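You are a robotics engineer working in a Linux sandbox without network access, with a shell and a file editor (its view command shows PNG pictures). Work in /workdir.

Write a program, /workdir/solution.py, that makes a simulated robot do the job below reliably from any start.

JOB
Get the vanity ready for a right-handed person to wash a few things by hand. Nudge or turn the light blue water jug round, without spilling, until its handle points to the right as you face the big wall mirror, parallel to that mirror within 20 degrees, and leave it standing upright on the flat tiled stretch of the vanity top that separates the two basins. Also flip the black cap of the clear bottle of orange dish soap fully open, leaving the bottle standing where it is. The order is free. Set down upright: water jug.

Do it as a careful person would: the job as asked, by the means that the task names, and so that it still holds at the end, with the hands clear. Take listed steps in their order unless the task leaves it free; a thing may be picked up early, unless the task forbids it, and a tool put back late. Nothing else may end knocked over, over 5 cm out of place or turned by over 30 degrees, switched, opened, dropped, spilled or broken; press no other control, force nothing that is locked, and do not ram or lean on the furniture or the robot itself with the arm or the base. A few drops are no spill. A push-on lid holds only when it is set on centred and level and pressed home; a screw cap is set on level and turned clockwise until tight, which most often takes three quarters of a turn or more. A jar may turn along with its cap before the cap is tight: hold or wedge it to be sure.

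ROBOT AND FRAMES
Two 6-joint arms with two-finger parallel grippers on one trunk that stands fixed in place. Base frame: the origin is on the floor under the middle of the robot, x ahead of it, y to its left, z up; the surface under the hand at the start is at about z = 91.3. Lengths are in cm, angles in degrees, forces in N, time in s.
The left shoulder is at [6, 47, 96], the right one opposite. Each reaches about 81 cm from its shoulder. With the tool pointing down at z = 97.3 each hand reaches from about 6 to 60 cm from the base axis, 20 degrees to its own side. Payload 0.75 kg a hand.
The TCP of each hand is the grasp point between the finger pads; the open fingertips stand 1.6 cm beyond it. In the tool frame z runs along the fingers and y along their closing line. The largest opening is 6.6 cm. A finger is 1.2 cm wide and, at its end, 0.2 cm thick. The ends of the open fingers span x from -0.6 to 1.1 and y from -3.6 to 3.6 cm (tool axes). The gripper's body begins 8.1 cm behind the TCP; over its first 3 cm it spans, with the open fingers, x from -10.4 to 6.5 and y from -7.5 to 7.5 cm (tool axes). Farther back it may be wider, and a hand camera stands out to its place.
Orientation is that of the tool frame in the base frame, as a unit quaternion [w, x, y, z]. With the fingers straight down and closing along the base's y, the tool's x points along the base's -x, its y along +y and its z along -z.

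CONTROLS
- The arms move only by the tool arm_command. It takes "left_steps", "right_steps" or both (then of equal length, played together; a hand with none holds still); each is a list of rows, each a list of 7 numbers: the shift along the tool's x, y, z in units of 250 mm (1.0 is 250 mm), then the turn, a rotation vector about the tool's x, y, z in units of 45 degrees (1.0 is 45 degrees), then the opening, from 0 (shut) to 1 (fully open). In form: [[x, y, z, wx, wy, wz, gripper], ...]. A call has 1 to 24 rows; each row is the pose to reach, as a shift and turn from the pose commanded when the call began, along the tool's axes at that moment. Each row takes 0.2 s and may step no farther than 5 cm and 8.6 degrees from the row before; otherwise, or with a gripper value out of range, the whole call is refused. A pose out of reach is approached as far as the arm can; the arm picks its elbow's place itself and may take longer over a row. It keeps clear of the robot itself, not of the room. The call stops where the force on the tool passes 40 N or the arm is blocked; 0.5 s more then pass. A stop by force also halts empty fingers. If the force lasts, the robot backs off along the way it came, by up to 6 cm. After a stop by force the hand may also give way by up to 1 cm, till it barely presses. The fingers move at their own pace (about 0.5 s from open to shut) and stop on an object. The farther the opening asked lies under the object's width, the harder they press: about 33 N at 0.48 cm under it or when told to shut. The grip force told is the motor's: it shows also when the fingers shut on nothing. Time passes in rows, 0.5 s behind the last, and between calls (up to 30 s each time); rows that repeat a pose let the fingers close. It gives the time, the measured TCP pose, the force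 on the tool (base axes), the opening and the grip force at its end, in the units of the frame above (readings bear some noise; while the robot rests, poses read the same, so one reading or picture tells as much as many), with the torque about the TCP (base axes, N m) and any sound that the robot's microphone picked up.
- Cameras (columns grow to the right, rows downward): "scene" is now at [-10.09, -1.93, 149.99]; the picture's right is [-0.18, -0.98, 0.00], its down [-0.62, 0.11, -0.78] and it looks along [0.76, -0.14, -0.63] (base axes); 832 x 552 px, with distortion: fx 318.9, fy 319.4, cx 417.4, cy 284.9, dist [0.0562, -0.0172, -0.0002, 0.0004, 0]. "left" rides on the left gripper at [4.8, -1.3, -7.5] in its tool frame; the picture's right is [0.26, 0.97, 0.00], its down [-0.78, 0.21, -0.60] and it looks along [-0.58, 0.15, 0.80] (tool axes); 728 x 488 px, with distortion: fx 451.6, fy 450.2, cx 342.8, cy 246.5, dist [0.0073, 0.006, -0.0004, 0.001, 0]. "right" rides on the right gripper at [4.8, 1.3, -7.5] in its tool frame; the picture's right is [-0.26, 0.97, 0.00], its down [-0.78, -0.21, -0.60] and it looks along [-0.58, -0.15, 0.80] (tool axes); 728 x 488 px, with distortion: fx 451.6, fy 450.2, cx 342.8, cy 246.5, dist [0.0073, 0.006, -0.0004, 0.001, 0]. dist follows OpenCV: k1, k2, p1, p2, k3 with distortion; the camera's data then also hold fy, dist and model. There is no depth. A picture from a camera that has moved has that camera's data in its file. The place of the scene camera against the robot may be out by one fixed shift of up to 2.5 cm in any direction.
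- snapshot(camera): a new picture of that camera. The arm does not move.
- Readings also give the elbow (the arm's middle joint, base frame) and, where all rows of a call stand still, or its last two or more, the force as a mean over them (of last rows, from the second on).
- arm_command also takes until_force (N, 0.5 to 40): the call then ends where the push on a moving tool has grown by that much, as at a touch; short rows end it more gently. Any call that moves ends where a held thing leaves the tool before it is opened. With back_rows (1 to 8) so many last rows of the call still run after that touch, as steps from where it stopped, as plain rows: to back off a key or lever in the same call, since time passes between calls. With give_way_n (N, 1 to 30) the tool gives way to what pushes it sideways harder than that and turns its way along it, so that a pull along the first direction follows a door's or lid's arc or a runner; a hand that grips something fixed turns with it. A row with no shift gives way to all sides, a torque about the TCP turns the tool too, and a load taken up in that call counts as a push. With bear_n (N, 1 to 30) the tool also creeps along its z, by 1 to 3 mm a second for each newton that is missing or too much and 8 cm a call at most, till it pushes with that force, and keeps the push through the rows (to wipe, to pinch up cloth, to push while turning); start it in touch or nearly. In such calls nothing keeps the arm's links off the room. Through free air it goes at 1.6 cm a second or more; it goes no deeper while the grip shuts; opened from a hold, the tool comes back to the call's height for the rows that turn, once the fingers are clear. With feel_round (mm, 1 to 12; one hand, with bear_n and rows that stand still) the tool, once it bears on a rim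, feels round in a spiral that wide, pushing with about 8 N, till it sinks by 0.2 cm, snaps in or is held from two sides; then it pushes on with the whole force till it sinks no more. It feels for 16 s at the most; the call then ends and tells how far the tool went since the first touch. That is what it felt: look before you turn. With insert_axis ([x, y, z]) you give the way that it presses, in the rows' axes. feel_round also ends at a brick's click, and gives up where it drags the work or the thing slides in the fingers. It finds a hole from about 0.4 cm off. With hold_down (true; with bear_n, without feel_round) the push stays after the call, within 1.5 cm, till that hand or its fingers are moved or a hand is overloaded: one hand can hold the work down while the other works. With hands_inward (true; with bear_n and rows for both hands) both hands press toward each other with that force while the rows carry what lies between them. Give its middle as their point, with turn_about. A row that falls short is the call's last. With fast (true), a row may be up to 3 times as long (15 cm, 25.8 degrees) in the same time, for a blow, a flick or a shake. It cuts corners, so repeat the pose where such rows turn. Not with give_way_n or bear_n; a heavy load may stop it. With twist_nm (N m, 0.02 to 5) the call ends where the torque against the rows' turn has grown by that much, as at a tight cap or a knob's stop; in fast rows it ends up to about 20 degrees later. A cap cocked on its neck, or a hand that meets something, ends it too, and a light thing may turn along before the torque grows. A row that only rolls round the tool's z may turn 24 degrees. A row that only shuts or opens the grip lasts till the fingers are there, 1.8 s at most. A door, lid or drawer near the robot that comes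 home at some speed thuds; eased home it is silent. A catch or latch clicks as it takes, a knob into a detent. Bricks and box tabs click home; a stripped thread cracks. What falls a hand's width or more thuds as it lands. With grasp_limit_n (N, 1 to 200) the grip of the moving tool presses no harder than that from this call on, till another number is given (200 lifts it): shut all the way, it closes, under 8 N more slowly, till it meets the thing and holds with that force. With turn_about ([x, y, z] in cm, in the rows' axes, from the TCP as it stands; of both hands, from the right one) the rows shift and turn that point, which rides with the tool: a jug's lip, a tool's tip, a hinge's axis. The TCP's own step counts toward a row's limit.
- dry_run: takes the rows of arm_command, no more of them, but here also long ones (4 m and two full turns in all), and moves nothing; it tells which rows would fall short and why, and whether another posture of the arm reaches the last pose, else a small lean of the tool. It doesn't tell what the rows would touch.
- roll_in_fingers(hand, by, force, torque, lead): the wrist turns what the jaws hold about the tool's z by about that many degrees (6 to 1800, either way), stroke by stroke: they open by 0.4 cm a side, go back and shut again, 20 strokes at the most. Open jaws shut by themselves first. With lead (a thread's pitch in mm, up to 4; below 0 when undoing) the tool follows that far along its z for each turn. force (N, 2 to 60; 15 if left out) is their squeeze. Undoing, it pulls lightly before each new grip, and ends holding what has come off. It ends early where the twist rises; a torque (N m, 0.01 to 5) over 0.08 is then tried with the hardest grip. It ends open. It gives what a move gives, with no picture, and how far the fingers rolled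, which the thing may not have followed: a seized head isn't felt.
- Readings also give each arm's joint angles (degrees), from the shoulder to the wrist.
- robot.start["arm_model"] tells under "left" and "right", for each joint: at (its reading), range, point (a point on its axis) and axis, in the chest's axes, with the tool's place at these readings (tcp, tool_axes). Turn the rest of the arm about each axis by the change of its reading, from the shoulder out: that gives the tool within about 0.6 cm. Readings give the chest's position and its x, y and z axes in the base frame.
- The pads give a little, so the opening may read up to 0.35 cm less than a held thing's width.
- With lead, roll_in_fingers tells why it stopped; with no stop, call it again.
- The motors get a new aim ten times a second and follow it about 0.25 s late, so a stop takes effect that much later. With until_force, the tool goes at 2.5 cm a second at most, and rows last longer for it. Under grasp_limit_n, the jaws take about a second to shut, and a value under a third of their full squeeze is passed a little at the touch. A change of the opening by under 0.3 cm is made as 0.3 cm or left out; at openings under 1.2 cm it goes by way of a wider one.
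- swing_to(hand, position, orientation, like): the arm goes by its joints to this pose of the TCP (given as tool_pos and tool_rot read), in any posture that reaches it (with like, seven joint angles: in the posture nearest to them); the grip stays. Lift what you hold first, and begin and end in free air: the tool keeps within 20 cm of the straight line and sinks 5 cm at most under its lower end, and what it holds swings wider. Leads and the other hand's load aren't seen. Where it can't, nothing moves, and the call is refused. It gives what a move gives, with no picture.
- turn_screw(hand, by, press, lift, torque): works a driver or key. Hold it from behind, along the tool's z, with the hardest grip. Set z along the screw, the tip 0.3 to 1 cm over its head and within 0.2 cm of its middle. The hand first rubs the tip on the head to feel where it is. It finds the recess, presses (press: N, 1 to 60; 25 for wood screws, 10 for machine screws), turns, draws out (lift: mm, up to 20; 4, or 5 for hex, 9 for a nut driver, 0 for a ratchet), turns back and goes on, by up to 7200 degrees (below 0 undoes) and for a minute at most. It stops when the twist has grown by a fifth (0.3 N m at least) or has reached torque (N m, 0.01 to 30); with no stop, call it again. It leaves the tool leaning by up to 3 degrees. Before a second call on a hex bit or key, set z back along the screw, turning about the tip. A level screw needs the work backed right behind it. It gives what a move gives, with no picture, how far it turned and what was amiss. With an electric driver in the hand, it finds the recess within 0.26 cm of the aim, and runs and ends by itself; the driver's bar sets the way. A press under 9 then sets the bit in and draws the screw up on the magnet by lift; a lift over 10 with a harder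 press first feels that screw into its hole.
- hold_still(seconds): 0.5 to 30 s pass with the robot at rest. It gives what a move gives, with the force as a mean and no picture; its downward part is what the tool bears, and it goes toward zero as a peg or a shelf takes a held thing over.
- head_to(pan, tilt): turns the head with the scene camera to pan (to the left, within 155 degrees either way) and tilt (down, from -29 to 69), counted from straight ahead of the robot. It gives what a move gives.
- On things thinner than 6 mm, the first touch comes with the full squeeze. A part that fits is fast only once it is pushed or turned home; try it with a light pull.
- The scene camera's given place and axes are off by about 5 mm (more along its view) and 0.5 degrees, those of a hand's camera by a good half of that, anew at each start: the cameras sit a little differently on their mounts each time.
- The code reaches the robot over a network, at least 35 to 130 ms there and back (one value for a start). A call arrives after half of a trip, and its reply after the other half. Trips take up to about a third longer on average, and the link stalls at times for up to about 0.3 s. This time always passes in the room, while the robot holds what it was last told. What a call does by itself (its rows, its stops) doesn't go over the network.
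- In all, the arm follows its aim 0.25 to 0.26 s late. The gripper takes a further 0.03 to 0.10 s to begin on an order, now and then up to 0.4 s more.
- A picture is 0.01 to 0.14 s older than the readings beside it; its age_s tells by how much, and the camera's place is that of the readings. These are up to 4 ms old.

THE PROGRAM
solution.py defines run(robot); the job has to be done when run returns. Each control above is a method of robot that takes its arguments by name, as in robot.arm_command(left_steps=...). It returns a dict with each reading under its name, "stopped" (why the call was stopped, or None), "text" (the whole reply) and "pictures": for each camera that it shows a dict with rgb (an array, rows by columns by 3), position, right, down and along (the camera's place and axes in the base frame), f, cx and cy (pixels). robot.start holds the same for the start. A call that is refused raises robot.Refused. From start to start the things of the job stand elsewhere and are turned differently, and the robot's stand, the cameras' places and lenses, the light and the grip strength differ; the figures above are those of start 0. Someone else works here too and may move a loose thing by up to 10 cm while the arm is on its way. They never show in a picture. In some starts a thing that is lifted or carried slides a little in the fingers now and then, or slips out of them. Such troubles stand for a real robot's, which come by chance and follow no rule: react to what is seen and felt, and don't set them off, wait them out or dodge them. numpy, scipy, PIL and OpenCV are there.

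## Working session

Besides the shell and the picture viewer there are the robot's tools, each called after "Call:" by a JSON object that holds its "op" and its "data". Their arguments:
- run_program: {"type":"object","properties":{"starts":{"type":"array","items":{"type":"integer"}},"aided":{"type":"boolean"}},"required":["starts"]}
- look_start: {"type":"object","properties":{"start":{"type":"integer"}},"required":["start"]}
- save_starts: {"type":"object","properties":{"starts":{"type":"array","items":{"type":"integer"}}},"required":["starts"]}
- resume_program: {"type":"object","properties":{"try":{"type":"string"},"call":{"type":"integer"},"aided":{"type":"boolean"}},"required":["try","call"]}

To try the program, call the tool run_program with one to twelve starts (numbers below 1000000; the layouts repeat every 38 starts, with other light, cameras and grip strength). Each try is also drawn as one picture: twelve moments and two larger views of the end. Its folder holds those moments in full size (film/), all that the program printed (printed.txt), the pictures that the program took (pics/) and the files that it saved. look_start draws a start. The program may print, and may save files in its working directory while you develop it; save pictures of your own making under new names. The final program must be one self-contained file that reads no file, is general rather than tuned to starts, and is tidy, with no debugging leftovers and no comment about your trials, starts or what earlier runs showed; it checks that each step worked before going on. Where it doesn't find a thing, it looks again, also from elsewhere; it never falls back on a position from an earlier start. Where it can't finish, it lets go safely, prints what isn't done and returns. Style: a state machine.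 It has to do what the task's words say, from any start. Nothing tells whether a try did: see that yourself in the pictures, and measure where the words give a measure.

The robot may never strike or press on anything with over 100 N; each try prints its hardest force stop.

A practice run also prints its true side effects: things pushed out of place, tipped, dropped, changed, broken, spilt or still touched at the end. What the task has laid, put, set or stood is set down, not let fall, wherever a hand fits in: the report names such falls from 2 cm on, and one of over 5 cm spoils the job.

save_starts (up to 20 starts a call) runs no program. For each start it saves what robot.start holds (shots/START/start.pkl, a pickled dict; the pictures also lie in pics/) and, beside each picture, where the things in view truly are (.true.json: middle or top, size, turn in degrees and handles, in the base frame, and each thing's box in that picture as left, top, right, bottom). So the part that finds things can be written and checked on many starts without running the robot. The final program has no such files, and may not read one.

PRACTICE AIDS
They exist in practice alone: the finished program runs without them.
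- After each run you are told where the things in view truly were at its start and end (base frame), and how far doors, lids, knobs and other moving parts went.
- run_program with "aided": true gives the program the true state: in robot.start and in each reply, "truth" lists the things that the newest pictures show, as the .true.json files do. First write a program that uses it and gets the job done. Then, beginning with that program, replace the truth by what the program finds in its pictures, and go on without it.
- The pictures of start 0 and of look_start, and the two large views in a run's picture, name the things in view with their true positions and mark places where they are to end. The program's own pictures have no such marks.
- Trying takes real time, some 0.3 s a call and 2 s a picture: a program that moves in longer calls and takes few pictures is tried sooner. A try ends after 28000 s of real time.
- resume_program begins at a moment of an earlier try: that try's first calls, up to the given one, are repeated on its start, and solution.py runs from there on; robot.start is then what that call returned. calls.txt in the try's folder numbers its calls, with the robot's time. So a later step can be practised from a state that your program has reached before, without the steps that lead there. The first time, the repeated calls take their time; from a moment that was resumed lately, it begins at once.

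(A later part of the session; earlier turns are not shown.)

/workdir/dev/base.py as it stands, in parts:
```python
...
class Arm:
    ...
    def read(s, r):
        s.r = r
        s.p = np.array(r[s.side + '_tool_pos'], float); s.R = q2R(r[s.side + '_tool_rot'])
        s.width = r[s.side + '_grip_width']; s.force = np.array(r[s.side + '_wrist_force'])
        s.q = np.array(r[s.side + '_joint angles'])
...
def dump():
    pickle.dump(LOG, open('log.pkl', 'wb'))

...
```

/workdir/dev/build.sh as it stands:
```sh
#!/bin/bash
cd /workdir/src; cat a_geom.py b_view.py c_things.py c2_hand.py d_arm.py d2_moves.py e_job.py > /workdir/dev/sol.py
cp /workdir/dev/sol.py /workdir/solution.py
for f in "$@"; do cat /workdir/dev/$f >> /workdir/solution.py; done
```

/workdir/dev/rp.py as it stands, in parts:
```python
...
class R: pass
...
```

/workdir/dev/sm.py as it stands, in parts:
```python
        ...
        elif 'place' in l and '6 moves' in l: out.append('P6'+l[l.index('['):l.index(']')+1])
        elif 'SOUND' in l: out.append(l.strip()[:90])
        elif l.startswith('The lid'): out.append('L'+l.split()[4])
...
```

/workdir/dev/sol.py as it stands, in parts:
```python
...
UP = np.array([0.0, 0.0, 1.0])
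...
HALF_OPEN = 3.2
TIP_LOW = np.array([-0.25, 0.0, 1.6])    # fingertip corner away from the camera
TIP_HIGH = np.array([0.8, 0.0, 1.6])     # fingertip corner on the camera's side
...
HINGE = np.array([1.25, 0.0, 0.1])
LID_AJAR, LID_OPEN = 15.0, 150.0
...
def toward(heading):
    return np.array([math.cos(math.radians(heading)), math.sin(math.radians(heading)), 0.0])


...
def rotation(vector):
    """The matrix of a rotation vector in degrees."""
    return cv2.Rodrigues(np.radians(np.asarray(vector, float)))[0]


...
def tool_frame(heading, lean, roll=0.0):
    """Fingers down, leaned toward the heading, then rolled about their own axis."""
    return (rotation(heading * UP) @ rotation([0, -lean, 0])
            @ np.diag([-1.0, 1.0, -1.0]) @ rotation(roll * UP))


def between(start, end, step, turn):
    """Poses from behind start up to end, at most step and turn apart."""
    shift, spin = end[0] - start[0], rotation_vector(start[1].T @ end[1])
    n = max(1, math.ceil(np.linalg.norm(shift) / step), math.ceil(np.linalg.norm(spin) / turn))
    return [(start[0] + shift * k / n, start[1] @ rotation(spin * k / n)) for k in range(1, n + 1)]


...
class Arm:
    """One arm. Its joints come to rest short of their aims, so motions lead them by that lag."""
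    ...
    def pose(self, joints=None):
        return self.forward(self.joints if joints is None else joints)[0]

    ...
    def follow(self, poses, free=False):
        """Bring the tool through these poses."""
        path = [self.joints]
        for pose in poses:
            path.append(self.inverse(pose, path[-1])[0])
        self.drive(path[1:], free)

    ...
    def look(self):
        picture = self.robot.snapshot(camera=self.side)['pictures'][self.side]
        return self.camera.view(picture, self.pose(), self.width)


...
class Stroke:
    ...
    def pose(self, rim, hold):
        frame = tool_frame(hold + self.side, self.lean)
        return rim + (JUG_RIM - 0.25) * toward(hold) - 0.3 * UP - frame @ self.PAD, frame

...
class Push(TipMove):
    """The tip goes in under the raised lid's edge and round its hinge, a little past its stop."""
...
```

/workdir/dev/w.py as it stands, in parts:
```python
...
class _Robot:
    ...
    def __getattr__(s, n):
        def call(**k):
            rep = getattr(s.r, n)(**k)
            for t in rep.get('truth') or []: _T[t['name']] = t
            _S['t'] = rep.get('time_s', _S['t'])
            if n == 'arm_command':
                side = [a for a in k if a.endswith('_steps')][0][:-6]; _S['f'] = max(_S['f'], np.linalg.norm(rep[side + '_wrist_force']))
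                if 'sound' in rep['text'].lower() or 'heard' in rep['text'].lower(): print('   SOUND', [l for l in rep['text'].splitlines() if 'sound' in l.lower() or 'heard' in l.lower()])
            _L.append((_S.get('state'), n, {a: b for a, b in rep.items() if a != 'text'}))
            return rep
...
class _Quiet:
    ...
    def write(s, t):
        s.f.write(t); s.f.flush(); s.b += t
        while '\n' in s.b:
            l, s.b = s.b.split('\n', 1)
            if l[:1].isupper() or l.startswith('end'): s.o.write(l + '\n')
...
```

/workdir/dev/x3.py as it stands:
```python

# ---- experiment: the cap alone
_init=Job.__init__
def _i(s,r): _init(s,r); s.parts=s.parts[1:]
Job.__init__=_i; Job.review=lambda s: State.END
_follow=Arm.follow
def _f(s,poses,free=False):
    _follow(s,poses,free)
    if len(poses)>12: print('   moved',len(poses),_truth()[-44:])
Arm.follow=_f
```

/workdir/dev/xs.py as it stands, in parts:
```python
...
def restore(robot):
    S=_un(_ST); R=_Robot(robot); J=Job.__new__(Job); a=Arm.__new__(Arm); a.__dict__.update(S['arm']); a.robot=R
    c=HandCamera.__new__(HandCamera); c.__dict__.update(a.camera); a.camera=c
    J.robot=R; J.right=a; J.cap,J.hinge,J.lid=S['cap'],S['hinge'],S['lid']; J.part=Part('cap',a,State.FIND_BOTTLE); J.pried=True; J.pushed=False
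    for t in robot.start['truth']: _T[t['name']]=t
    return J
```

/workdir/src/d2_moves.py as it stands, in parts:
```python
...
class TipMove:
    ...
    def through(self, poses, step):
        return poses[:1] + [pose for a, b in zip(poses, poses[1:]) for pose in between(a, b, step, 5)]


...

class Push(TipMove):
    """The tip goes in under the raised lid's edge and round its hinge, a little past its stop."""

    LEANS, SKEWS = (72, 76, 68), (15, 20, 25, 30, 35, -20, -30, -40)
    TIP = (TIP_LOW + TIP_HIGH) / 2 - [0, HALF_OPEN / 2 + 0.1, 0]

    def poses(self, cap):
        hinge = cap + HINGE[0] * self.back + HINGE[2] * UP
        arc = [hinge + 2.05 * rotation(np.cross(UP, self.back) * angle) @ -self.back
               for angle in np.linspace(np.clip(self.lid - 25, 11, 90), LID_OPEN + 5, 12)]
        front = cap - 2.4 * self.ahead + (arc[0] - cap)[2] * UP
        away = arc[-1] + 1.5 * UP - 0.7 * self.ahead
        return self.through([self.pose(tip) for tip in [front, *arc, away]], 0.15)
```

View /workdir/view/a.png

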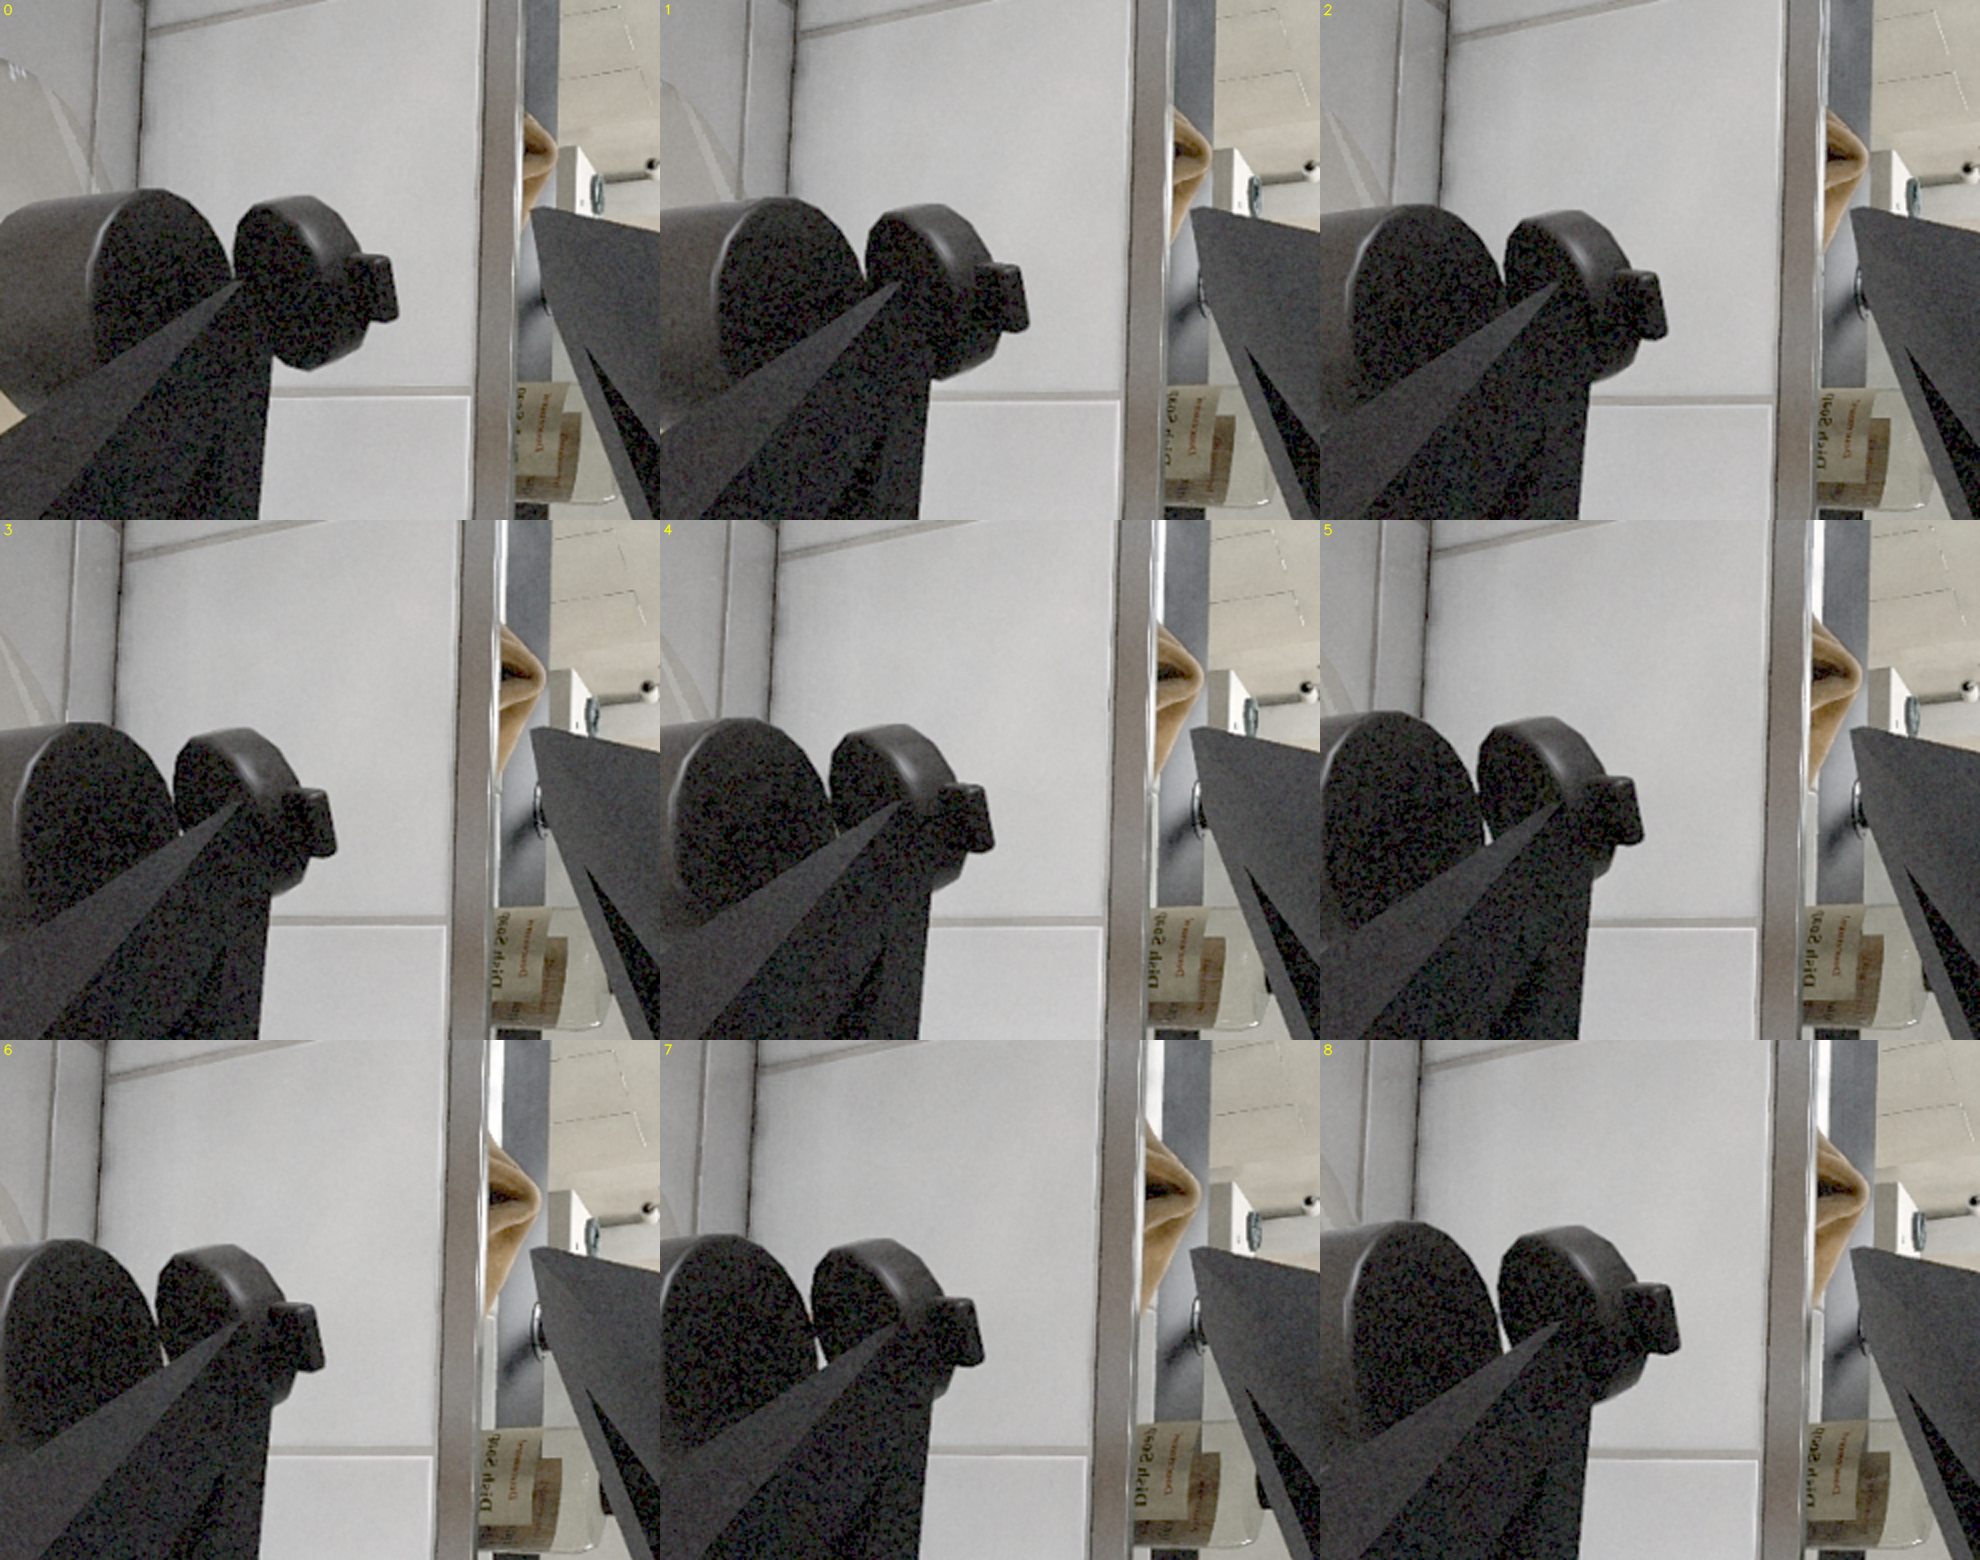

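```bash
cd /workdir/dev; cat > x6base.py <<'E'

def arc(r0,r1,a0,a1,n):
    return [(-r*math.cos(math.radians(a)),r*math.sin(math.radians(a))) for r,a in zip(np.linspace(r0,r1,n),np.linspace(a0,a1,n))]
def trace(J,way,frame=None,tip=Push.TIP,step=.15,look=False,stop=3):
    s=J.right; b=toward(J.hinge); h=J.cap+HINGE[0]*b+HINGE[2]*UP
    frame=tool_frame(J.hinge+15,72,90) if frame is None else frame
    out=[]
    for x,z in way:
        s.follow(between(s.pose(),(h+x*b+z*UP-frame@tip,frame),step,5))
        P,F=s.pose(); t=P+F@tip-h; B=_T['dish soap bottle']; l=_T['dish soap bottle lid']
        out.append('(%.2f,%.2f r%.2f a%.0f L%.0f t%s)'%(t@b,t[2],np.hypot(t@b,t[2]),np.degrees(np.arctan2(t[2],-t@b)),l.get('now'),B['tilt']))
        if look: s.look()
        if B['tilt']>=stop: break
    print('Trace',' '.join(out)); return B['tilt']<stop
E
cat > x6.py <<'E'

def run(robot):
    J=restore(robot)
    try:
        for r in (1.2,1.45,1.7):
            ok=trace(J,[(-2.2,.7)]+arc(r,r,40,110,8))
            if ok: break
            trace(J,[(-1.8,1.0)],stop=99)
    finally: _pk.dump(_L,open('log.pkl','wb'))
E
bash build.sh w.py xs.py x6base.py x6.py
```

```text
(no output)
```

Call:
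{"op": "resume_program", "data": {"try": "027_start342", "call": 24, "aided": true}}

```text
start 342: the program ran to its end; ended at 108 s after 26 calls; force stops 0; side effects: dish soap lid is still touched; dish soap lid does not stay where it was left; picture: runs/030_start342/film.png
truly, at the start (base frame, cm): water jug middle [43.4, 22.8, 98.3], turned 104.0 degrees; dish soap bottle lid middle [57.7, -26.2, 110.7], turned to -0.0 degrees (shut 0.0, open 150.0); grey cleaning cloth middle [32.9, 38.7, 92.6], its own corners [[22.5, 30.3, 86.7], [47.0, 33.9, 93.3], [46.7, 41.8, 89.5], [21.3, 46.4, 87.4]], 36% lying open; dish soap bottle middle [57.8, -26.2, 100.8], turned -62.0 degrees; window side drain stopper middle [48.5, 56.5, 80.1], slid to 0.0 (shut 0.0, open 0.8); doorway side drain stopper middle [48.5, -58.0, 80.1], slid to 0.0 (shut 0.0, open 0.8); doorway side hot tap middle [68.8, -47.1, 95.9], turned to 0.0 degrees (shut 0.0, open 80.0); window side cold tap middle [68.8, 47.4, 95.9], turned to 0.0 degrees (shut 0.0, open 80.0)
truly, at the end (base frame, cm): water jug middle [43.4, 22.8, 98.3], turned 104.0 degrees; dish soap bottle lid middle [59.6, -25.2, 111.4], turned to 115.8 degrees (shut 0.0, open 150.0); dish soap bottle middle [57.8, -26.2, 100.8], turned -63.0 degrees; grey cleaning cloth middle [32.9, 38.7, 92.6], its own corners [[22.5, 30.3, 86.7], [47.0, 33.9, 93.3], [46.7, 41.8, 89.5], [21.3, 46.4, 87.4]], 36% lying open; doorway side hot tap middle [68.8, -47.1, 95.9], turned to 0.0 degrees (shut 0.0, open 80.0); orange cleaning cloth middle [42.7, -5.1, 94.5], its own corners [[39.4, -18.4, 91.6], [54.2, -6.1, 91.6], [48.4, 3.9, 91.6], [29.4, 0.0, 91.6]], 57% lying open; doorway side drain lift rod middle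 [72.1, -58.0, 97.3], slid to -0.0 (shut 0.0, open 2.4); window side drain stopper middle [48.5, 56.5, 80.1], slid to 0.0 (shut 0.0, open 0.8); window side cold tap middle [68.8, 47.4, 95.9], turned to 0.0 degrees (shut 0.0, open 80.0)
truly, parts that move: dish soap bottle lid turns from 0 (shut) to 150 (open) degrees: -0 at the start, -0 to 115.8 on the way, 115.8 at the end; window side drain stopper slides from 0 (shut) to 8 (open) mm: 0 at the start, 0 to 0 on the way, 0 at the end; doorway side drain stopper slides from 0 (shut) to 8 (open) mm: 0 at the start, 0 to 0 on the way, 0 at the end; doorway side hot tap turns from 0 (shut) to 80 (open) degrees: 0 at the start, 0 to 0 on the way, 0 at the end; window side cold tap turns from 0 (shut) to 80 (open) degrees: 0 at the start, 0 to 0 on the way, 0 at the end; doorway side drain lift rod slides from 0 (shut) to 24 (open) mm: -0 at the start, -0 to -0 on the way, -0 at the end
Trace (-2.14,0.62 r2.23 a16 L63 t0) (-0.95,0.74 r1.20 a38 L63 t0) (-0.72,0.74 r1.03 a46 L63 t0) (-0.72,0.92 r1.17 a52 L66 t0) (-0.43,0.95 r1.05 a66 L66 t1) (-0.25,0.99 r1.02 a76 L66 t2) (0.01,1.09 r1.09 a90 L66 t2) (0.31,1.13 r1.17 a105 L66 t3)
Trace (-1.81,0.80 r1.98 a24 L66 t0)
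Trace (-2.31,0.39 r2.34 a10 L66 t0) (-1.12,0.78 r1.37 a35 L66 t0) (-0.95,1.05 r1.42 a48 L66 t0) (-0.76,1.13 r1.36 a56 L66 t0) (-0.45,1.28 r1.36 a71 L66 t1) (-0.21,1.42 r1.43 a82 L66 t2) (0.07,1.45 r1.45 a93 L66 t3)
Trace (-1.80,0.92 r2.02 a27 L66 t0)
Trace (-2.05,0.52 r2.12 a14 L66 t0) (-1.34,1.05 r1.70 a38 L66 t0) (-1.06,1.09 r1.52 a46 L66 t0) (-0.97,1.40 r1.70 a55 L66 t0) (-0.54,1.45 r1.55 a70 L80 t0) (-0.32,1.53 r1.56 a78 L87 t0) (0.09,1.61 r1.61 a93 L100 t0) (0.41,1.59 r1.64 a105 L109 t0) (0.57,1.60 r1.70 a110 L116 t0)
```

```bash
cd /workdir/dev; cat >> x6base.py <<'E'
def spiral(lid,dx=0,dz=0,end=152,da=9):
    a=np.r_[np.arange(np.clip(lid-25,11,90),end,da),end]; r=np.interp(a,(55,80,100),(1.7,1.9,2.5))
    return [(-rr*math.cos(math.radians(aa))+dx,rr*math.sin(math.radians(aa))+dz) for rr,aa in zip(r,a)]
E
cat > x6.py <<'E'

def run(robot):
    J=restore(robot)
    try:
        w=spiral(61,0,DZ); trace(J,[(-3,w[0][1])]+w+[(w[-1][0]-.7,w[-1][1]+1.5)],stop=6)
    finally: _pk.dump(_L,open('log.pkl','wb'))
DZ=0.25
E
bash build.sh w.py xs.py x6base.py x6.py
```

```text
(no output)
```

Call:
{"op": "resume_program", "data": {"try": "027_start342", "call": 24, "aided": true}}

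```text
start 342: the program ran to its end; ended at 89 s after 16 calls; force stops 0; side effects: none; picture: runs/031_start342/film.png
truly, at the start (base frame, cm): water jug middle [43.4, 22.8, 98.3], turned 104.0 degrees; dish soap bottle lid middle [57.7, -26.2, 110.7], turned to -0.0 degrees (shut 0.0, open 150.0); grey cleaning cloth middle [32.9, 38.7, 92.6], its own corners [[22.5, 30.3, 86.7], [47.0, 33.9, 93.3], [46.7, 41.8, 89.5], [21.3, 46.4, 87.4]], 36% lying open; dish soap bottle middle [57.8, -26.2, 100.8], turned -62.0 degrees; window side drain stopper middle [48.5, 56.5, 80.1], slid to 0.0 (shut 0.0, open 0.8); doorway side drain stopper middle [48.5, -58.0, 80.1], slid to 0.0 (shut 0.0, open 0.8); doorway side hot tap middle [68.8, -47.1, 95.9], turned to 0.0 degrees (shut 0.0, open 80.0); window side cold tap middle [68.8, 47.4, 95.9], turned to 0.0 degrees (shut 0.0, open 80.0)
truly, at the end (base frame, cm): water jug middle [43.4, 22.8, 98.3], turned 104.0 degrees; dish soap bottle lid middle [60.0, -25.0, 110.8], turned to 150.0 degrees (shut 0.0, open 150.0); dish soap bottle middle [57.8, -26.2, 100.8], turned -63.0 degrees; grey cleaning cloth middle [32.9, 38.7, 92.6], its own corners [[22.5, 30.3, 86.7], [47.0, 33.9, 93.3], [46.7, 41.8, 89.5], [21.3, 46.4, 87.4]], 36% lying open; doorway side hot tap middle [68.8, -47.1, 95.9], turned to 0.0 degrees (shut 0.0, open 80.0); orange cleaning cloth middle [42.7, -5.1, 94.5], its own corners [[39.4, -18.4, 91.6], [54.2, -6.1, 91.6], [48.4, 3.9, 91.6], [29.4, 0.0, 91.6]], 57% lying open; doorway side drain lift rod middle [72.1, -58.0, 97.3], slid to -0.0 (shut 0.0, open 2.4); window side drain stopper middle [48.5, 56.5, 80.1], slid to 0.0 (shut 0.0, open 0.8); window side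 cold tap middle [68.8, 47.4, 95.9], turned to 0.0 degrees (shut 0.0, open 80.0)
truly, parts that move: dish soap bottle lid turns from 0 (shut) to 150 (open) degrees: -0 at the start, -0 to 150 on the way, 150 at the end; window side drain stopper slides from 0 (shut) to 8 (open) mm: 0 at the start, 0 to 0 on the way, 0 at the end; doorway side drain stopper slides from 0 (shut) to 8 (open) mm: 0 at the start, 0 to 0 on the way, 0 at the end; doorway side hot tap turns from 0 (shut) to 80 (open) degrees: 0 at the start, 0 to 0 on the way, 0 at the end; window side cold tap turns from 0 (shut) to 80 (open) degrees: 0 at the start, 0 to 0 on the way, 0 at the end; doorway side drain lift rod slides from 0 (shut) to 24 (open) mm: -0 at the start, -0 to -0 on the way, -0 at the end
Trace (-2.92,1.47 r3.27 a27 L63 t0) (-1.34,1.30 r1.86 a44 L63 t0) (-1.13,1.34 r1.76 a50 L63 t0) (-1.02,1.58 r1.88 a57 L66 t0) (-0.89,1.75 r1.96 a63 L72 t0) (-0.60,1.93 r2.02 a73 L78 t0) (-0.31,2.06 r2.08 a81 L84 t0) (0.07,2.33 r2.33 a92 L88 t0) (0.41,2.49 r2.52 a99 L95 t0) (0.72,2.47 r2.58 a106 L101 t0) (1.18,2.35 r2.63 a117 L110 t0) (1.42,2.14 r2.56 a124 L117 t0) (1.67,1.78 r2.44 a133 L126 t0) (2.02,1.59 r2.56 a142 L136 t0) (2.20,1.14 r2.48 a153 L148 t0) (1.60,2.60 r3.05 a122 L150 t0)
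```

```bash
cd /workdir/dev; sed -i 's/^DZ=.*/DZ=-0.25/' x6.py; bash build.sh w.py xs.py x6base.py x6.py
```

```text
(no output)
```

Call:
{"op": "resume_program", "data": {"try": "027_start342", "call": 24, "aided": true}}

```text
start 342: the program ran to its end; ended at 89 s after 16 calls; force stops 0; side effects: none; picture: runs/032_start342/film.png
truly, at the start (base frame, cm): water jug middle [43.4, 22.8, 98.3], turned 104.0 degrees; dish soap bottle lid middle [57.7, -26.2, 110.7], turned to -0.0 degrees (shut 0.0, open 150.0); grey cleaning cloth middle [32.9, 38.7, 92.6], its own corners [[22.5, 30.3, 86.7], [47.0, 33.9, 93.3], [46.7, 41.8, 89.5], [21.3, 46.4, 87.4]], 36% lying open; dish soap bottle middle [57.8, -26.2, 100.8], turned -62.0 degrees; window side drain stopper middle [48.5, 56.5, 80.1], slid to 0.0 (shut 0.0, open 0.8); doorway side drain stopper middle [48.5, -58.0, 80.1], slid to 0.0 (shut 0.0, open 0.8); doorway side hot tap middle [68.8, -47.1, 95.9], turned to 0.0 degrees (shut 0.0, open 80.0); window side cold tap middle [68.8, 47.4, 95.9], turned to 0.0 degrees (shut 0.0, open 80.0)
truly, at the end (base frame, cm): water jug middle [43.4, 22.8, 98.3], turned 104.0 degrees; dish soap bottle lid middle [60.0, -25.0, 110.8], turned to 150.0 degrees (shut 0.0, open 150.0); dish soap bottle middle [57.8, -26.2, 100.8], turned -63.0 degrees; grey cleaning cloth middle [32.9, 38.7, 92.6], its own corners [[22.5, 30.3, 86.7], [47.0, 33.9, 93.3], [46.7, 41.8, 89.5], [21.3, 46.4, 87.4]], 36% lying open; doorway side hot tap middle [68.8, -47.1, 95.9], turned to 0.0 degrees (shut 0.0, open 80.0); orange cleaning cloth middle [42.7, -5.1, 94.5], its own corners [[39.4, -18.4, 91.6], [54.2, -6.1, 91.6], [48.4, 3.9, 91.6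], [29.4, 0.0, 91.6]], 57% lying open; doorway side drain lift rod middle [72.1, -58.0, 97.3], slid to -0.0 (shut 0.0, open 2.4); window side drain stopper middle [48.5, 56.5, 80.1], slid to 0.0 (shut 0.0, open 0.8); window side cold tap middle [68.8, 47.4, 95.9], turned to 0.0 degrees (shut 0.0, open 80.0)
truly, parts that move: dish soap bottle lid turns from 0 (shut) to 150 (open) degrees: -0 at the start, -0 to 150 on the way, 150 at the end; window side drain stopper slides from 0 (shut) to 8 (open) mm: 0 at the start, 0 to 0 on the way, 0 at the end; doorway side drain stopper slides from 0 (shut) to 8 (open) mm: 0 at the start, 0 to 0 on the way, 0 at the end; doorway side hot tap turns from 0 (shut) to 80 (open) degrees: 0 at the start, 0 to 0 on the way, 0 at the end; window side cold tap turns from 0 (shut) to 80 (open) degrees: 0 at the start, 0 to 0 on the way, 0 at the end; doorway side drain lift rod slides from 0 (shut) to 24 (open) mm: -0 at the start, -0 to -0 on the way, -0 at the end
Trace (-3.09,0.57 r3.14 a10 L63 t0) (-1.27,0.73 r1.47 a30 L63 t0) (-1.16,1.06 r1.57 a42 L63 t0) (-1.02,1.01 r1.43 a45 L63 t0) (-0.83,1.19 r1.45 a55 L68 t0) (-0.54,1.37 r1.47 a68 L81 t0) (-0.29,1.57 r1.60 a80 L88 t0) (0.13,1.93 r1.94 a94 L97 t0) (0.35,1.98 r2.01 a100 L103 t0) (0.67,2.00 r2.11 a108 L112 t0) (1.18,1.93 r2.26 a121 L124 t0) (1.44,1.61 r2.16 a132 L132 t0) (1.69,1.38 r2.18 a141 L143 t0) (1.96,1.11 r2.26 a150 L150 t0) (2.21,1.13 r2.48 a153 L150 t0) (1.58,2.31 r2.80 a124 L150 t0)
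```

```bash
cd /workdir; python3 - <<'E'
p='src/d2_moves.py'; s=open(p).read()
old=s[s.index("class Push"):]
new='''class Push(TipMove):
    """The tip goes in under the raised lid and round its hinge, a little past its stop.

    It spirals out from the lid's underside to the tab, so that it lifts the lid at
    first and has the longest lever where a push would most easily tip the bottle.
    """

    LEANS, SKEWS = (72, 76, 68), (15, 20, 25, 30, 35, -20, -30, -40)
    TIP = (TIP_LOW + TIP_HIGH) / 2 - [0, HALF_OPEN / 2 + 0.1, 0]

    def poses(self, cap):
        hinge = cap + HINGE[0] * self.back + HINGE[2] * UP
        angles = np.linspace(np.clip(self.lid - 25, 17, 90), LID_OPEN + 7, 14)
        arc = [hinge + radius * rotation(np.cross(UP, self.back) * angle) @ -self.back
               for angle, radius in zip(angles, np.interp(angles, (45, 80, 100), (1.5, 1.95, 2.5)))]
        front = cap - 2.4 * self.ahead + (arc[0] - cap)[2] * UP
        away = arc[-1] + 1.5 * UP - 0.7 * self.ahead
        return self.through([self.pose(tip) for tip in [front, *arc, away]], 0.17)


'''
open(p,'w').write(s.replace(old,new))
p='dev/w.py'; s=open(p).read()
s=s.replace("                if 'sound' in rep","""                if side == 'right' and _T.get('dish soap bottle', {}).get('tilt'): print('   tilt', _T['dish soap bottle']['tilt'], _S.get('state'), 'lid', _T['dish soap bottle lid'].get('now'))
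                if 'sound' in rep""")
open(p,'w').write(s)
p='dev/sm.py'; s=open(p).read()
s=s.replace("        elif 'SOUND' in l","        elif l.startswith('   tilt'): out.append('T'+l.split()[1]+st[:2]+l.split()[-1])\n        elif 'SOUND' in l")
open(p,'w').write(s)
E
bash dev/build.sh w.py x3.py
```

```text
(no output)
```

Call:
{"op": "run_program", "data": {"starts": [342,75,37,21,506,547], "aided": true}}

```text
start 342: the program ran to its end; ended at 92 s after 31 calls; force stops 0; side effects: none; picture: runs/033_start342/film.png
truly, at the start (base frame, cm): water jug middle [43.4, 22.8, 98.3], turned 104.0 degrees; dish soap bottle lid middle [57.7, -26.2, 110.7], turned to -0.0 degrees (shut 0.0, open 150.0); grey cleaning cloth middle [32.9, 38.7, 92.6], its own corners [[22.5, 30.3, 86.7], [47.0, 33.9, 93.3], [46.7, 41.8, 89.5], [21.3, 46.4, 87.4]], 36% lying open; dish soap bottle middle [57.8, -26.2, 100.8], turned -62.0 degrees; window side drain stopper middle [48.5, 56.5, 80.1], slid to 0.0 (shut 0.0, open 0.8); doorway side drain stopper middle [48.5, -58.0, 80.1], slid to 0.0 (shut 0.0, open 0.8); doorway side hot tap middle [68.8, -47.1, 95.9], turned to 0.0 degrees (shut 0.0, open 80.0); window side cold tap middle [68.8, 47.4, 95.9], turned to 0.0 degrees (shut 0.0, open 80.0)
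truly, at the end (base frame, cm): water jug middle [43.4, 22.8, 98.3], turned 104.0 degrees; dish soap bottle lid middle [59.9, -25.0, 110.8], turned to 150.0 degrees (shut 0.0, open 150.0); grey cleaning cloth middle [32.9, 38.7, 92.6], its own corners [[22.5, 30.3, 86.7], [47.0, 33.9, 93.3], [46.7, 41.8, 89.5], [21.3, 46.4, 87.4]], 36% lying open; dish soap bottle middle [57.8, -26.2, 100.8], turned -63.0 degrees; window side drain stopper middle [48.5, 56.5, 80.1], slid to 0.0 (shut 0.0, open 0.8); doorway side drain stopper middle [48.5, -58.0, 80.1], slid to 0.0 (shut 0.0, open 0.8); window side cold tap middle [68.8, 47.4, 95.9], turned to 0.0 degrees (shut 0.0, open 80.0); doorway side hot tap middle [68.8, -47.1, 95.9], turned to 0.0 degrees (shut 0.0, open 80.0)
truly, parts that move: dish soap bottle lid turns from 0 (shut) to 150 (open) degrees: -0 at the start, -0 to 150 on the way, 150 at the end; window side drain stopper slides from 0 (shut) to 8 (open) mm: 0 at the start, 0 to 0 on the way, 0 at the end; doorway side drain stopper slides from 0 (shut) to 8 (open) mm: 0 at the start, 0 to 0 on the way, 0 at the end; doorway side hot tap turns from 0 (shut) to 80 (open) degrees: 0 at the start, 0 to 0 on the way, 0 at the end; window side cold tap turns from 0 (shut) to 80 (open) degrees: 0 at the start, 0 to 0 on the way, 0 at the end; doorway side drain lift rod slides from 0 (shut) to 24 (open) mm: -0 at the start, -0 to -0 on the way, -0 at the end; doorway side cold tap turns from 0 (shut) to 80 (open) degrees: 0 at the start, 0 to 0 on the way, 0 at the end
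The lid stands at 61 degrees
The lid stands at 152 degrees
Done: opening the cap
end t=92

start 75: the program ran to its end; ended at 88 s after 30 calls; force stops 0; side effects: none; picture: runs/033_start75/film.png
truly, at the start (base frame, cm): water jug middle [57.8, 24.0, 98.3], turned 76.0 degrees; dish soap bottle lid middle [62.7, -26.2, 110.7], turned to -0.0 degrees (shut 0.0, open 150.0); grey cleaning cloth middle [37.9, 38.7, 92.6], its own corners [[27.5, 30.3, 86.7], [52.0, 33.9, 93.3], [51.7, 41.8, 89.5], [26.3, 46.4, 87.4]], 36% lying open; dish soap bottle middle [62.8, -26.2, 100.8], turned -62.0 degrees; window side drain stopper middle [53.5, 56.5, 80.1], slid to 0.0 (shut 0.0, open 0.8); doorway side drain stopper middle [53.5, -58.0, 80.1], slid to 0.0 (shut 0.0, open 0.8)
truly, at the end (base frame, cm): water jug middle [57.8, 24.0, 98.3], turned 76.0 degrees; dish soap bottle lid middle [65.0, -25.0, 110.8], turned to 150.0 degrees (shut 0.0, open 150.0); grey cleaning cloth middle [37.9, 38.7, 92.6], its own corners [[27.5, 30.3, 86.7], [52.0, 33.9, 93.3], [51.7, 41.8, 89.5], [26.3, 46.4, 87.4]], 36% lying open; dish soap bottle middle [62.8, -26.2, 100.8], turned -62.0 degrees; window side drain stopper middle [53.5, 56.5, 80.1], slid to 0.0 (shut 0.0, open 0.8); doorway side drain stopper middle [53.5, -58.0, 80.1], slid to 0.0 (shut 0.0, open 0.8)
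truly, parts that move: dish soap bottle lid turns from 0 (shut) to 150 (open) degrees: -0 at the start, -0 to 150 on the way, 150 at the end; window side drain stopper slides from 0 (shut) to 8 (open) mm: 0 at the start, 0 to 0 on the way, 0 at the end; doorway side drain stopper slides from 0 (shut) to 8 (open) mm: 0 at the start, 0 to 0 on the way, 0 at the end; doorway side hot tap turns from 0 (shut) to 80 (open) degrees: 0 at the start, 0 to 0 on the way, 0 at the end; doorway side drain lift rod slides from 0 (shut) to 24 (open) mm: -0 at the start, -0 to -0 on the way, -0 at the end; doorway side cold tap turns from 0 (shut) to 80 (open) degrees: 0 at the start, 0 to 0 on the way, 0 at the end
The lid stands at 84 degrees
The lid stands at 153 degrees
Done: opening the cap
end t=88

start 37: the program ran to its end; ended at 109 s after 39 calls; force stops 0; side effects: none; picture: runs/033_start37/film.png
truly, at the start (base frame, cm): water jug middle [57.8, 24.0, 98.3], turned 76.0 degrees; dish soap bottle lid middle [62.7, -26.2, 110.7], turned to -0.0 degrees (shut 0.0, open 150.0); grey cleaning cloth middle [37.9, 38.7, 92.6], its own corners [[27.5, 30.3, 86.7], [52.0, 33.9, 93.3], [51.7, 41.8, 89.5], [26.3, 46.4, 87.4]], 36% lying open; dish soap bottle middle [62.8, -26.2, 100.8], turned -62.0 degrees; window side drain stopper middle [53.5, 56.5, 80.1], slid to 0.0 (shut 0.0, open 0.8); doorway side drain stopper middle [53.5, -58.0, 80.1], slid to 0.0 (shut 0.0, open 0.8)
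truly, at the end (base frame, cm): water jug middle [57.8, 24.0, 98.3], turned 76.0 degrees; dish soap bottle lid middle [65.0, -25.0, 110.8], turned to 150.0 degrees (shut 0.0, open 150.0); grey cleaning cloth middle [37.9, 38.7, 92.6], its own corners [[27.5, 30.3, 86.7], [52.0, 33.9, 93.3], [51.7, 41.8, 89.5], [26.3, 46.4, 87.4]], 36% lying open; dish soap bottle middle [62.8, -26.2, 100.8], turned -62.0 degrees; window side drain stopper middle [53.5, 56.5, 80.1], slid to 0.0 (shut 0.0, open 0.8); doorway side drain stopper middle [53.5, -58.0, 80.1], slid to 0.0 (shut 0.0, open 0.8)
truly, parts that move: dish soap bottle lid turns from 0 (shut) to 150 (open) degrees: -0 at the start, -0 to 150 on the way, 150 at the end; window side drain stopper slides from 0 (shut) to 8 (open) mm: 0 at the start, 0 to 0 on the way, 0 at the end; doorway side drain stopper slides from 0 (shut) to 8 (open) mm: 0 at the start, 0 to 0 on the way, 0 at the end; doorway side hot tap turns from 0 (shut) to 80 (open) degrees: 0 at the start, 0 to 0 on the way, 0 at the end; doorway side drain lift rod slides from 0 (shut) to 24 (open) mm: -0 at the start, -0 to -0 on the way, -0 at the end; doorway side cold tap turns from 0 (shut) to 80 (open) degrees: 0 at the start, 0 to 0 on the way, 0 at the end
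The lid stands at 46 degrees
The lid stands at 153 degrees
Done: opening the cap
end t=109

start 21: the program ran to its end; ended at 92 s after 31 calls; force stops 0; side effects: none; picture: runs/033_start21/film.png
truly, at the start (base frame, cm): water jug middle [48.9, 15.2, 98.3], turned 129.0 degrees; dish soap bottle lid middle [62.7, -26.2, 110.7], turned to -0.0 degrees (shut 0.0, open 150.0); grey cleaning cloth middle [37.9, 38.7, 92.6], its own corners [[27.5, 30.3, 86.7], [52.0, 33.9, 93.3], [51.7, 41.8, 89.5], [26.3, 46.4, 87.4]], 36% lying open; dish soap bottle middle [62.8, -26.2, 100.8], turned -62.0 degrees; measuring tub lid middle [37.4, -88.8, 111.8], turned -60.0 degrees; window side drain stopper middle [53.5, 56.5, 80.1], slid to 0.0 (shut 0.0, open 0.8); doorway side drain stopper middle [53.5, -58.0, 80.1], slid to 0.0 (shut 0.0, open 0.8)
truly, at the end (base frame, cm): water jug middle [48.9, 15.2, 98.3], turned 129.0 degrees; dish soap bottle lid middle [65.0, -25.1, 110.8], turned to 150.0 degrees (shut 0.0, open 150.0); grey cleaning cloth middle [37.9, 38.7, 92.6], its own corners [[27.5, 30.3, 86.7], [52.0, 33.9, 93.3], [51.7, 41.8, 89.5], [26.3, 46.4, 87.4]], 36% lying open; dish soap bottle middle [62.8, -26.2, 100.8], turned -63.0 degrees; measuring tub lid middle [37.4, -88.8, 111.8], turned -60.0 degrees; window side drain stopper middle [53.5, 56.5, 80.1], slid to 0.0 (shut 0.0, open 0.8); doorway side drain stopper middle [53.5, -58.0, 80.1], slid to 0.0 (shut 0.0, open 0.8)
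truly, parts that move: dish soap bottle lid turns from 0 (shut) to 150 (open) degrees: -0 at the start, -0 to 150 on the way, 150 at the end; window side drain stopper slides from 0 (shut) to 8 (open) mm: 0 at the start, 0 to 0 on the way, 0 at the end; doorway side drain stopper slides from 0 (shut) to 8 (open) mm: 0 at the start, 0 to 0 on the way, 0 at the end; doorway side hot tap turns from 0 (shut) to 80 (open) degrees: 0 at the start, 0 to 0 on the way, 0 at the end; doorway side cold tap turns from 0 (shut) to 80 (open) degrees: 0 at the start, 0 to 0 on the way, 0 at the end
The lid stands at 49 degrees
The lid stands at 156 degrees
Done: opening the cap
end t=92

start 506: the program ran to its end; ended at 138 s after 44 calls; force stops 0; side effects: none; picture: runs/033_start506/film.png
truly, at the start (base frame, cm): water jug middle [45.0, 15.3, 98.3], turned 19.0 degrees; dish soap bottle lid middle [62.7, -26.2, 110.7], turned to -0.0 degrees (shut 0.0, open 150.0); grey cleaning cloth middle [37.9, 38.7, 92.6], its own corners [[27.5, 30.3, 86.7], [52.0, 33.9, 93.3], [51.7, 41.8, 89.5], [26.3, 46.4, 87.4]], 36% lying open; dish soap bottle middle [62.8, -26.2, 100.8], turned -62.0 degrees; window side drain stopper middle [53.5, 56.5, 80.1], slid to 0.0 (shut 0.0, open 0.8); doorway side drain stopper middle [53.5, -58.0, 80.1], slid to 0.0 (shut 0.0, open 0.8); measuring tub middle [37.4, -88.8, 101.3], turned -60.0 degrees
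truly, at the end (base frame, cm): water jug middle [45.0, 15.3, 98.3], turned 19.0 degrees; dish soap bottle lid middle [65.0, -25.1, 110.8], turned to 146.5 degrees (shut 0.0, open 150.0); grey cleaning cloth middle [37.9, 38.7, 92.6], its own corners [[27.5, 30.3, 86.7], [52.0, 33.9, 93.3], [51.7, 41.8, 89.5], [26.3, 46.4, 87.4]], 36% lying open; dish soap bottle middle [62.8, -26.2, 100.8], turned -62.0 degrees; window side drain stopper middle [53.5, 56.5, 80.1], slid to 0.0 (shut 0.0, open 0.8); doorway side drain stopper middle [53.5, -58.0, 80.1], slid to 0.0 (shut 0.0, open 0.8); measuring tub middle [37.4, -88.8, 101.3], turned -60.0 degrees
truly, parts that move: dish soap bottle lid turns from 0 (shut) to 150 (open) degrees: -0 at the start, -0 to 146.5 on the way, 146.5 at the end; window side drain stopper slides from 0 (shut) to 8 (open) mm: 0 at the start, 0 to 0 on the way, 0 at the end; doorway side drain stopper slides from 0 (shut) to 8 (open) mm: 0 at the start, 0 to 0 on the way, 0 at the end; doorway side hot tap turns from 0 (shut) to 80 (open) degrees: 0 at the start, 0 to 0 on the way, 0 at the end; doorway side drain lift rod slides from 0 (shut) to 24 (open) mm: -0 at the start, -0 to -0 on the way, -0 at the end; doorway side cold tap turns from 0 (shut) to 80 (open) degrees: 0 at the start, 0 to 0 on the way, 0 at the end
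The lid stands at 83 degrees
The lid stands at 149 degrees
Done: opening the cap
end t=138

start 547: the program ran to its end; ended at 94 s after 31 calls; force stops 0; side effects: none; picture: runs/033_start547/film.png
truly, at the start (base frame, cm): water jug middle [49.0, 11.6, 98.3], turned -49.0 degrees; dish soap bottle lid middle [57.7, -31.2, 110.7], turned to -0.0 degrees (shut 0.0, open 150.0); grey cleaning cloth middle [32.9, 33.7, 92.6], its own corners [[22.5, 25.3, 86.7], [47.0, 28.9, 93.3], [46.7, 36.8, 89.5], [21.3, 41.4, 87.4]], 36% lying open; orange cleaning cloth middle [42.7, -10.1, 94.5], its own corners [[39.4, -23.4, 91.6], [54.2, -11.1, 91.6], [48.4, -1.1, 91.6], [29.4, -5.0, 91.6]], 57% lying open; window side drain stopper middle [48.5, 51.5, 80.1], slid to 0.0 (shut 0.0, open 0.8); dish soap bottle middle [57.8, -31.2, 100.8], turned -62.0 degrees; window side cold tap middle [68.8, 42.4, 95.9], turned to 0.0 degrees (shut 0.0, open 80.0)
truly, at the end (base frame, cm): water jug middle [49.0, 11.6, 98.3], turned -49.0 degrees; dish soap bottle lid middle [60.0, -30.0, 110.8], turned to 150.0 degrees (shut 0.0, open 150.0); grey cleaning cloth middle [32.9, 33.7, 92.6], its own corners [[22.5, 25.3, 86.7], [47.0, 28.9, 93.3], [46.7, 36.8, 89.5], [21.3, 41.4, 87.4]], 36% lying open; orange cleaning cloth middle [42.7, -10.1, 94.5], its own corners [[39.4, -23.4, 91.6], [54.2, -11.1, 91.6], [48.4, -1.1, 91.6], [29.4, -5.0, 91.6]], 57% lying open; window side drain stopper middle [48.5, 51.5, 80.1], slid to 0.0 (shut 0.0, open 0.8); dish soap bottle middle [57.8, -31.2, 100.8], turned -62.0 degrees; window side cold tap middle [68.8, 42.4, 95.9], turned to 0.0 degrees (shut 0.0, open 80.0)
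truly, parts that move: dish soap bottle lid turns from 0 (shut) to 150 (open) degrees: -0 at the start, -0 to 150 on the way, 150 at the end; window side drain stopper slides from 0 (shut) to 8 (open) mm: 0 at the start, 0 to 0 on the way, 0 at the end; window side cold tap turns from 0 (shut) to 80 (open) degrees: 0 at the start, 0 to 0 on the way, 0 at the end; doorway side hot tap turns from 0 (shut) to 80 (open) degrees: 0 at the start, 0 to 0 on the way, 0 at the end; doorway side drain stopper slides from 0 (shut) to 8 (open) mm: 0 at the start, 0 to 0 on the way, 0 at the end; doorway side cold tap turns from 0 (shut) to 80 (open) degrees: 0 at the start, 0 to 0 on the way, 0 at the end
The lid stands at 128 degrees
The lid stands at 156 degrees
Done: opening the cap
end t=94
```

```bash
cd /workdir/dev; python3 sm.py 033; grep -h "moved" ../runs/033*/full.txt
```

```text
033_start21 find_tabC0.75 (40: 0.251 at 30, others 0.033) T1pr-0.0 L49 L156
033_start342 (43: 0.229 at 27, others 0.030) T1pr-0.0 L61 check_lidC0.77 L152
033_start37 (49: 0.062 at 14, others 0.059) (36: 0.250 at 27, others 0.052) T1pr-0.0 L46 L153
033_start506 (37: 0.141 at 28, others 0.096) (30: 0.044 at 19, others 0.042) (53: 0.153 at 33, others 0.087) (18: 0.218 at 27, others 0.044) T1pr-0.0 L83 L149
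033_start547 (37: 0.149 at 29, others 0.031) check_lidC0.74 L128 L156
033_start75 (51: 0.128 at 28, others 0.025) T1pr-0.0 L84 check_lidC0.73 L153
   moved 59 9.0 t0 B[62.8, -26.2, 100.8] y-63.0 t0 L49.1
   moved 59 .0 t0 B[62.8, -26.2, 100.8] y-63.0 t0 L150.0
   moved 59 4.0 t0 B[57.7, -26.2, 100.8] y-63.0 t0 L62.8
   moved 60 .0 t0 B[57.8, -26.2, 100.8] y-63.0 t0 L150.0
   moved 59 6.0 t0 B[62.8, -26.2, 100.8] y-62.0 t0 L45.7
   moved 59 .0 t0 B[62.8, -26.2, 100.8] y-62.0 t0 L150.0
   moved 59 9.0 t0 B[62.8, -26.2, 100.8] y-62.0 t0 L88.4
   moved 56 .0 t0 B[62.8, -26.2, 100.8] y-62.0 t0 L146.5
   moved 59 .0 t0 B[57.8, -31.2, 100.8] y-62.0 t0 L129.3
   moved 58 .0 t0 B[57.8, -31.2, 100.8] y-62.0 t0 L150.0
   moved 59 6.0 t0 B[62.8, -26.2, 100.8] y-62.0 t0 L86.0
   moved 55 .0 t0 B[62.8, -26.2, 100.8] y-62.0 t0 L150.0
```

```bash
cd /workdir/dev; cat > pe.py <<'E'
from rp import *
r=R(); r.start=pickle.load(open('/workdir/shots/0/start.pkl','rb')); A=Arm(r,'right')
for d in sorted(glob.glob(f'/workdir/runs/{sys.argv[1]}*')):
    L=pickle.load(open(d+'/log.pkl','rb')); out=[]; cap=None
    for st,n,rep in L:
        if st=='push_lid' and n=='find_cap': x=max(rep[2],key=lambda f:(f[1]-.35)*f[2])[0]; cap=x[:3]; b=toward(rep[3][1]); out=[]
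        if st=='push_lid' and n=='arm_command' and cap is not None:
            P,F=A.pose(np.array(rep['right_joint angles'])[A.moving]); t=P+F@Push.TIP-cap-1.25*b-.1*UP
            T={t['name']:t for t in rep.get('truth') or []}
            out.append('(%.2f,%.2f s%.2f a%.0f L%s)'%(t@b,t[2],t@np.cross(UP,b),np.degrees(np.arctan2(t[2],-t@b)),T.get('dish soap bottle lid',{}).get('now')))
    print(d[-9:],*out)
E
python3 pe.py 033; sed -n '/^push_lid/,$p' ../runs/033_start506/full.txt | cut -c1-200
```

```text
3_start21 (-3.61,0.62 s-0.62 a10 L49.1) (-0.54,1.66 s0.14 a72 L81.3) (2.30,1.06 s0.04 a155 L150.0) (1.80,2.06 s0.03 a131 L150.0) (-1.97,7.41 s-0.73 a75 L150.0)
_start342 (-3.56,0.83 s-0.59 a13 L62.8) (-0.56,1.81 s0.20 a73 L78.4) (2.36,1.50 s0.07 a148 L143.6) (1.85,2.35 s-0.26 a128 L150.0) (-2.03,7.91 s-1.33 a76 L150.0)
3_start37 (-3.62,0.41 s-0.65 a6 L45.7) (-3.59,0.51 s-0.68 a8 L45.7) (-0.71,1.67 s0.17 a67 L69.1) (2.23,1.58 s0.11 a145 L150.0) (1.73,2.20 s-0.07 a128 L150.0) (-2.07,7.53 s-1.07 a75 L150.0)
_start506 (-3.55,1.34 s-0.73 a21 L88.4) (-0.19,1.95 s-0.05 a84 L90.2) (2.30,1.19 s0.08 a153 L146.5) (1.80,2.26 s-0.17 a129 L146.5) (-1.98,7.49 s-1.33 a75 L146.5)
_start547 (-3.67,2.33 s-0.67 a32 L129.3) (0.30,2.36 s0.05 a97 L129.3) (2.39,1.28 s0.04 a152 L150.0) (1.61,2.30 s-0.30 a125 L150.0) (-2.29,7.82 s-1.50 a74 L150.0)
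3_start75 (-3.54,1.39 s-0.52 a21 L86.0) (-0.18,2.00 s0.04 a85 L88.1) (2.19,1.52 s0.04 a145 L150.0) (1.81,2.24 s-0.23 a129 L150.0) (-2.00,7.67 s-1.29 a75 L150.0)
push_lid t=92 call 30
   find_cap [ 63.42 -27.27 111.79   1.55  -1.29  28.38  83.03] share 0.97  | J[45.0, 15.3, 98.3] y19.0 t0 B[62.8, -26.2, 100.8] y-62.0 t0 L88.4
   place 2 moves, miss [ 0.07 -0.04 -0.14] askew 1.2
   find_cap [ 63.46 -27.5  111.54   1.06  -1.03  27.78  81.99] share 0.95  | J[45.0, 15.3, 98.3] y19.0 t0 B[62.8, -26.2, 100.8] y-62.0 t0 L88.4
   place 1 moves, miss [ 0.03 -0.09 -0.09] askew 1.3
   moved 56 .0 t0 B[62.8, -26.2, 100.8] y-62.0 t0 L146.5
check_lid t=122 call 40
   find_cap [ 63.71 -27.75 112.37   1.34  -2.32  30.34 149.2 ] share 0.79 [(-17, 32), (-13, 35), (70, 26), (111, 32), (145, 50), (149, 53)] | J[45.0, 15.3, 98.3] y19.0 t0 B[62.8, -26.2, 100.8] y-62.0 
The lid stands at 149 degrees
Done: opening the cap
end t=138
```

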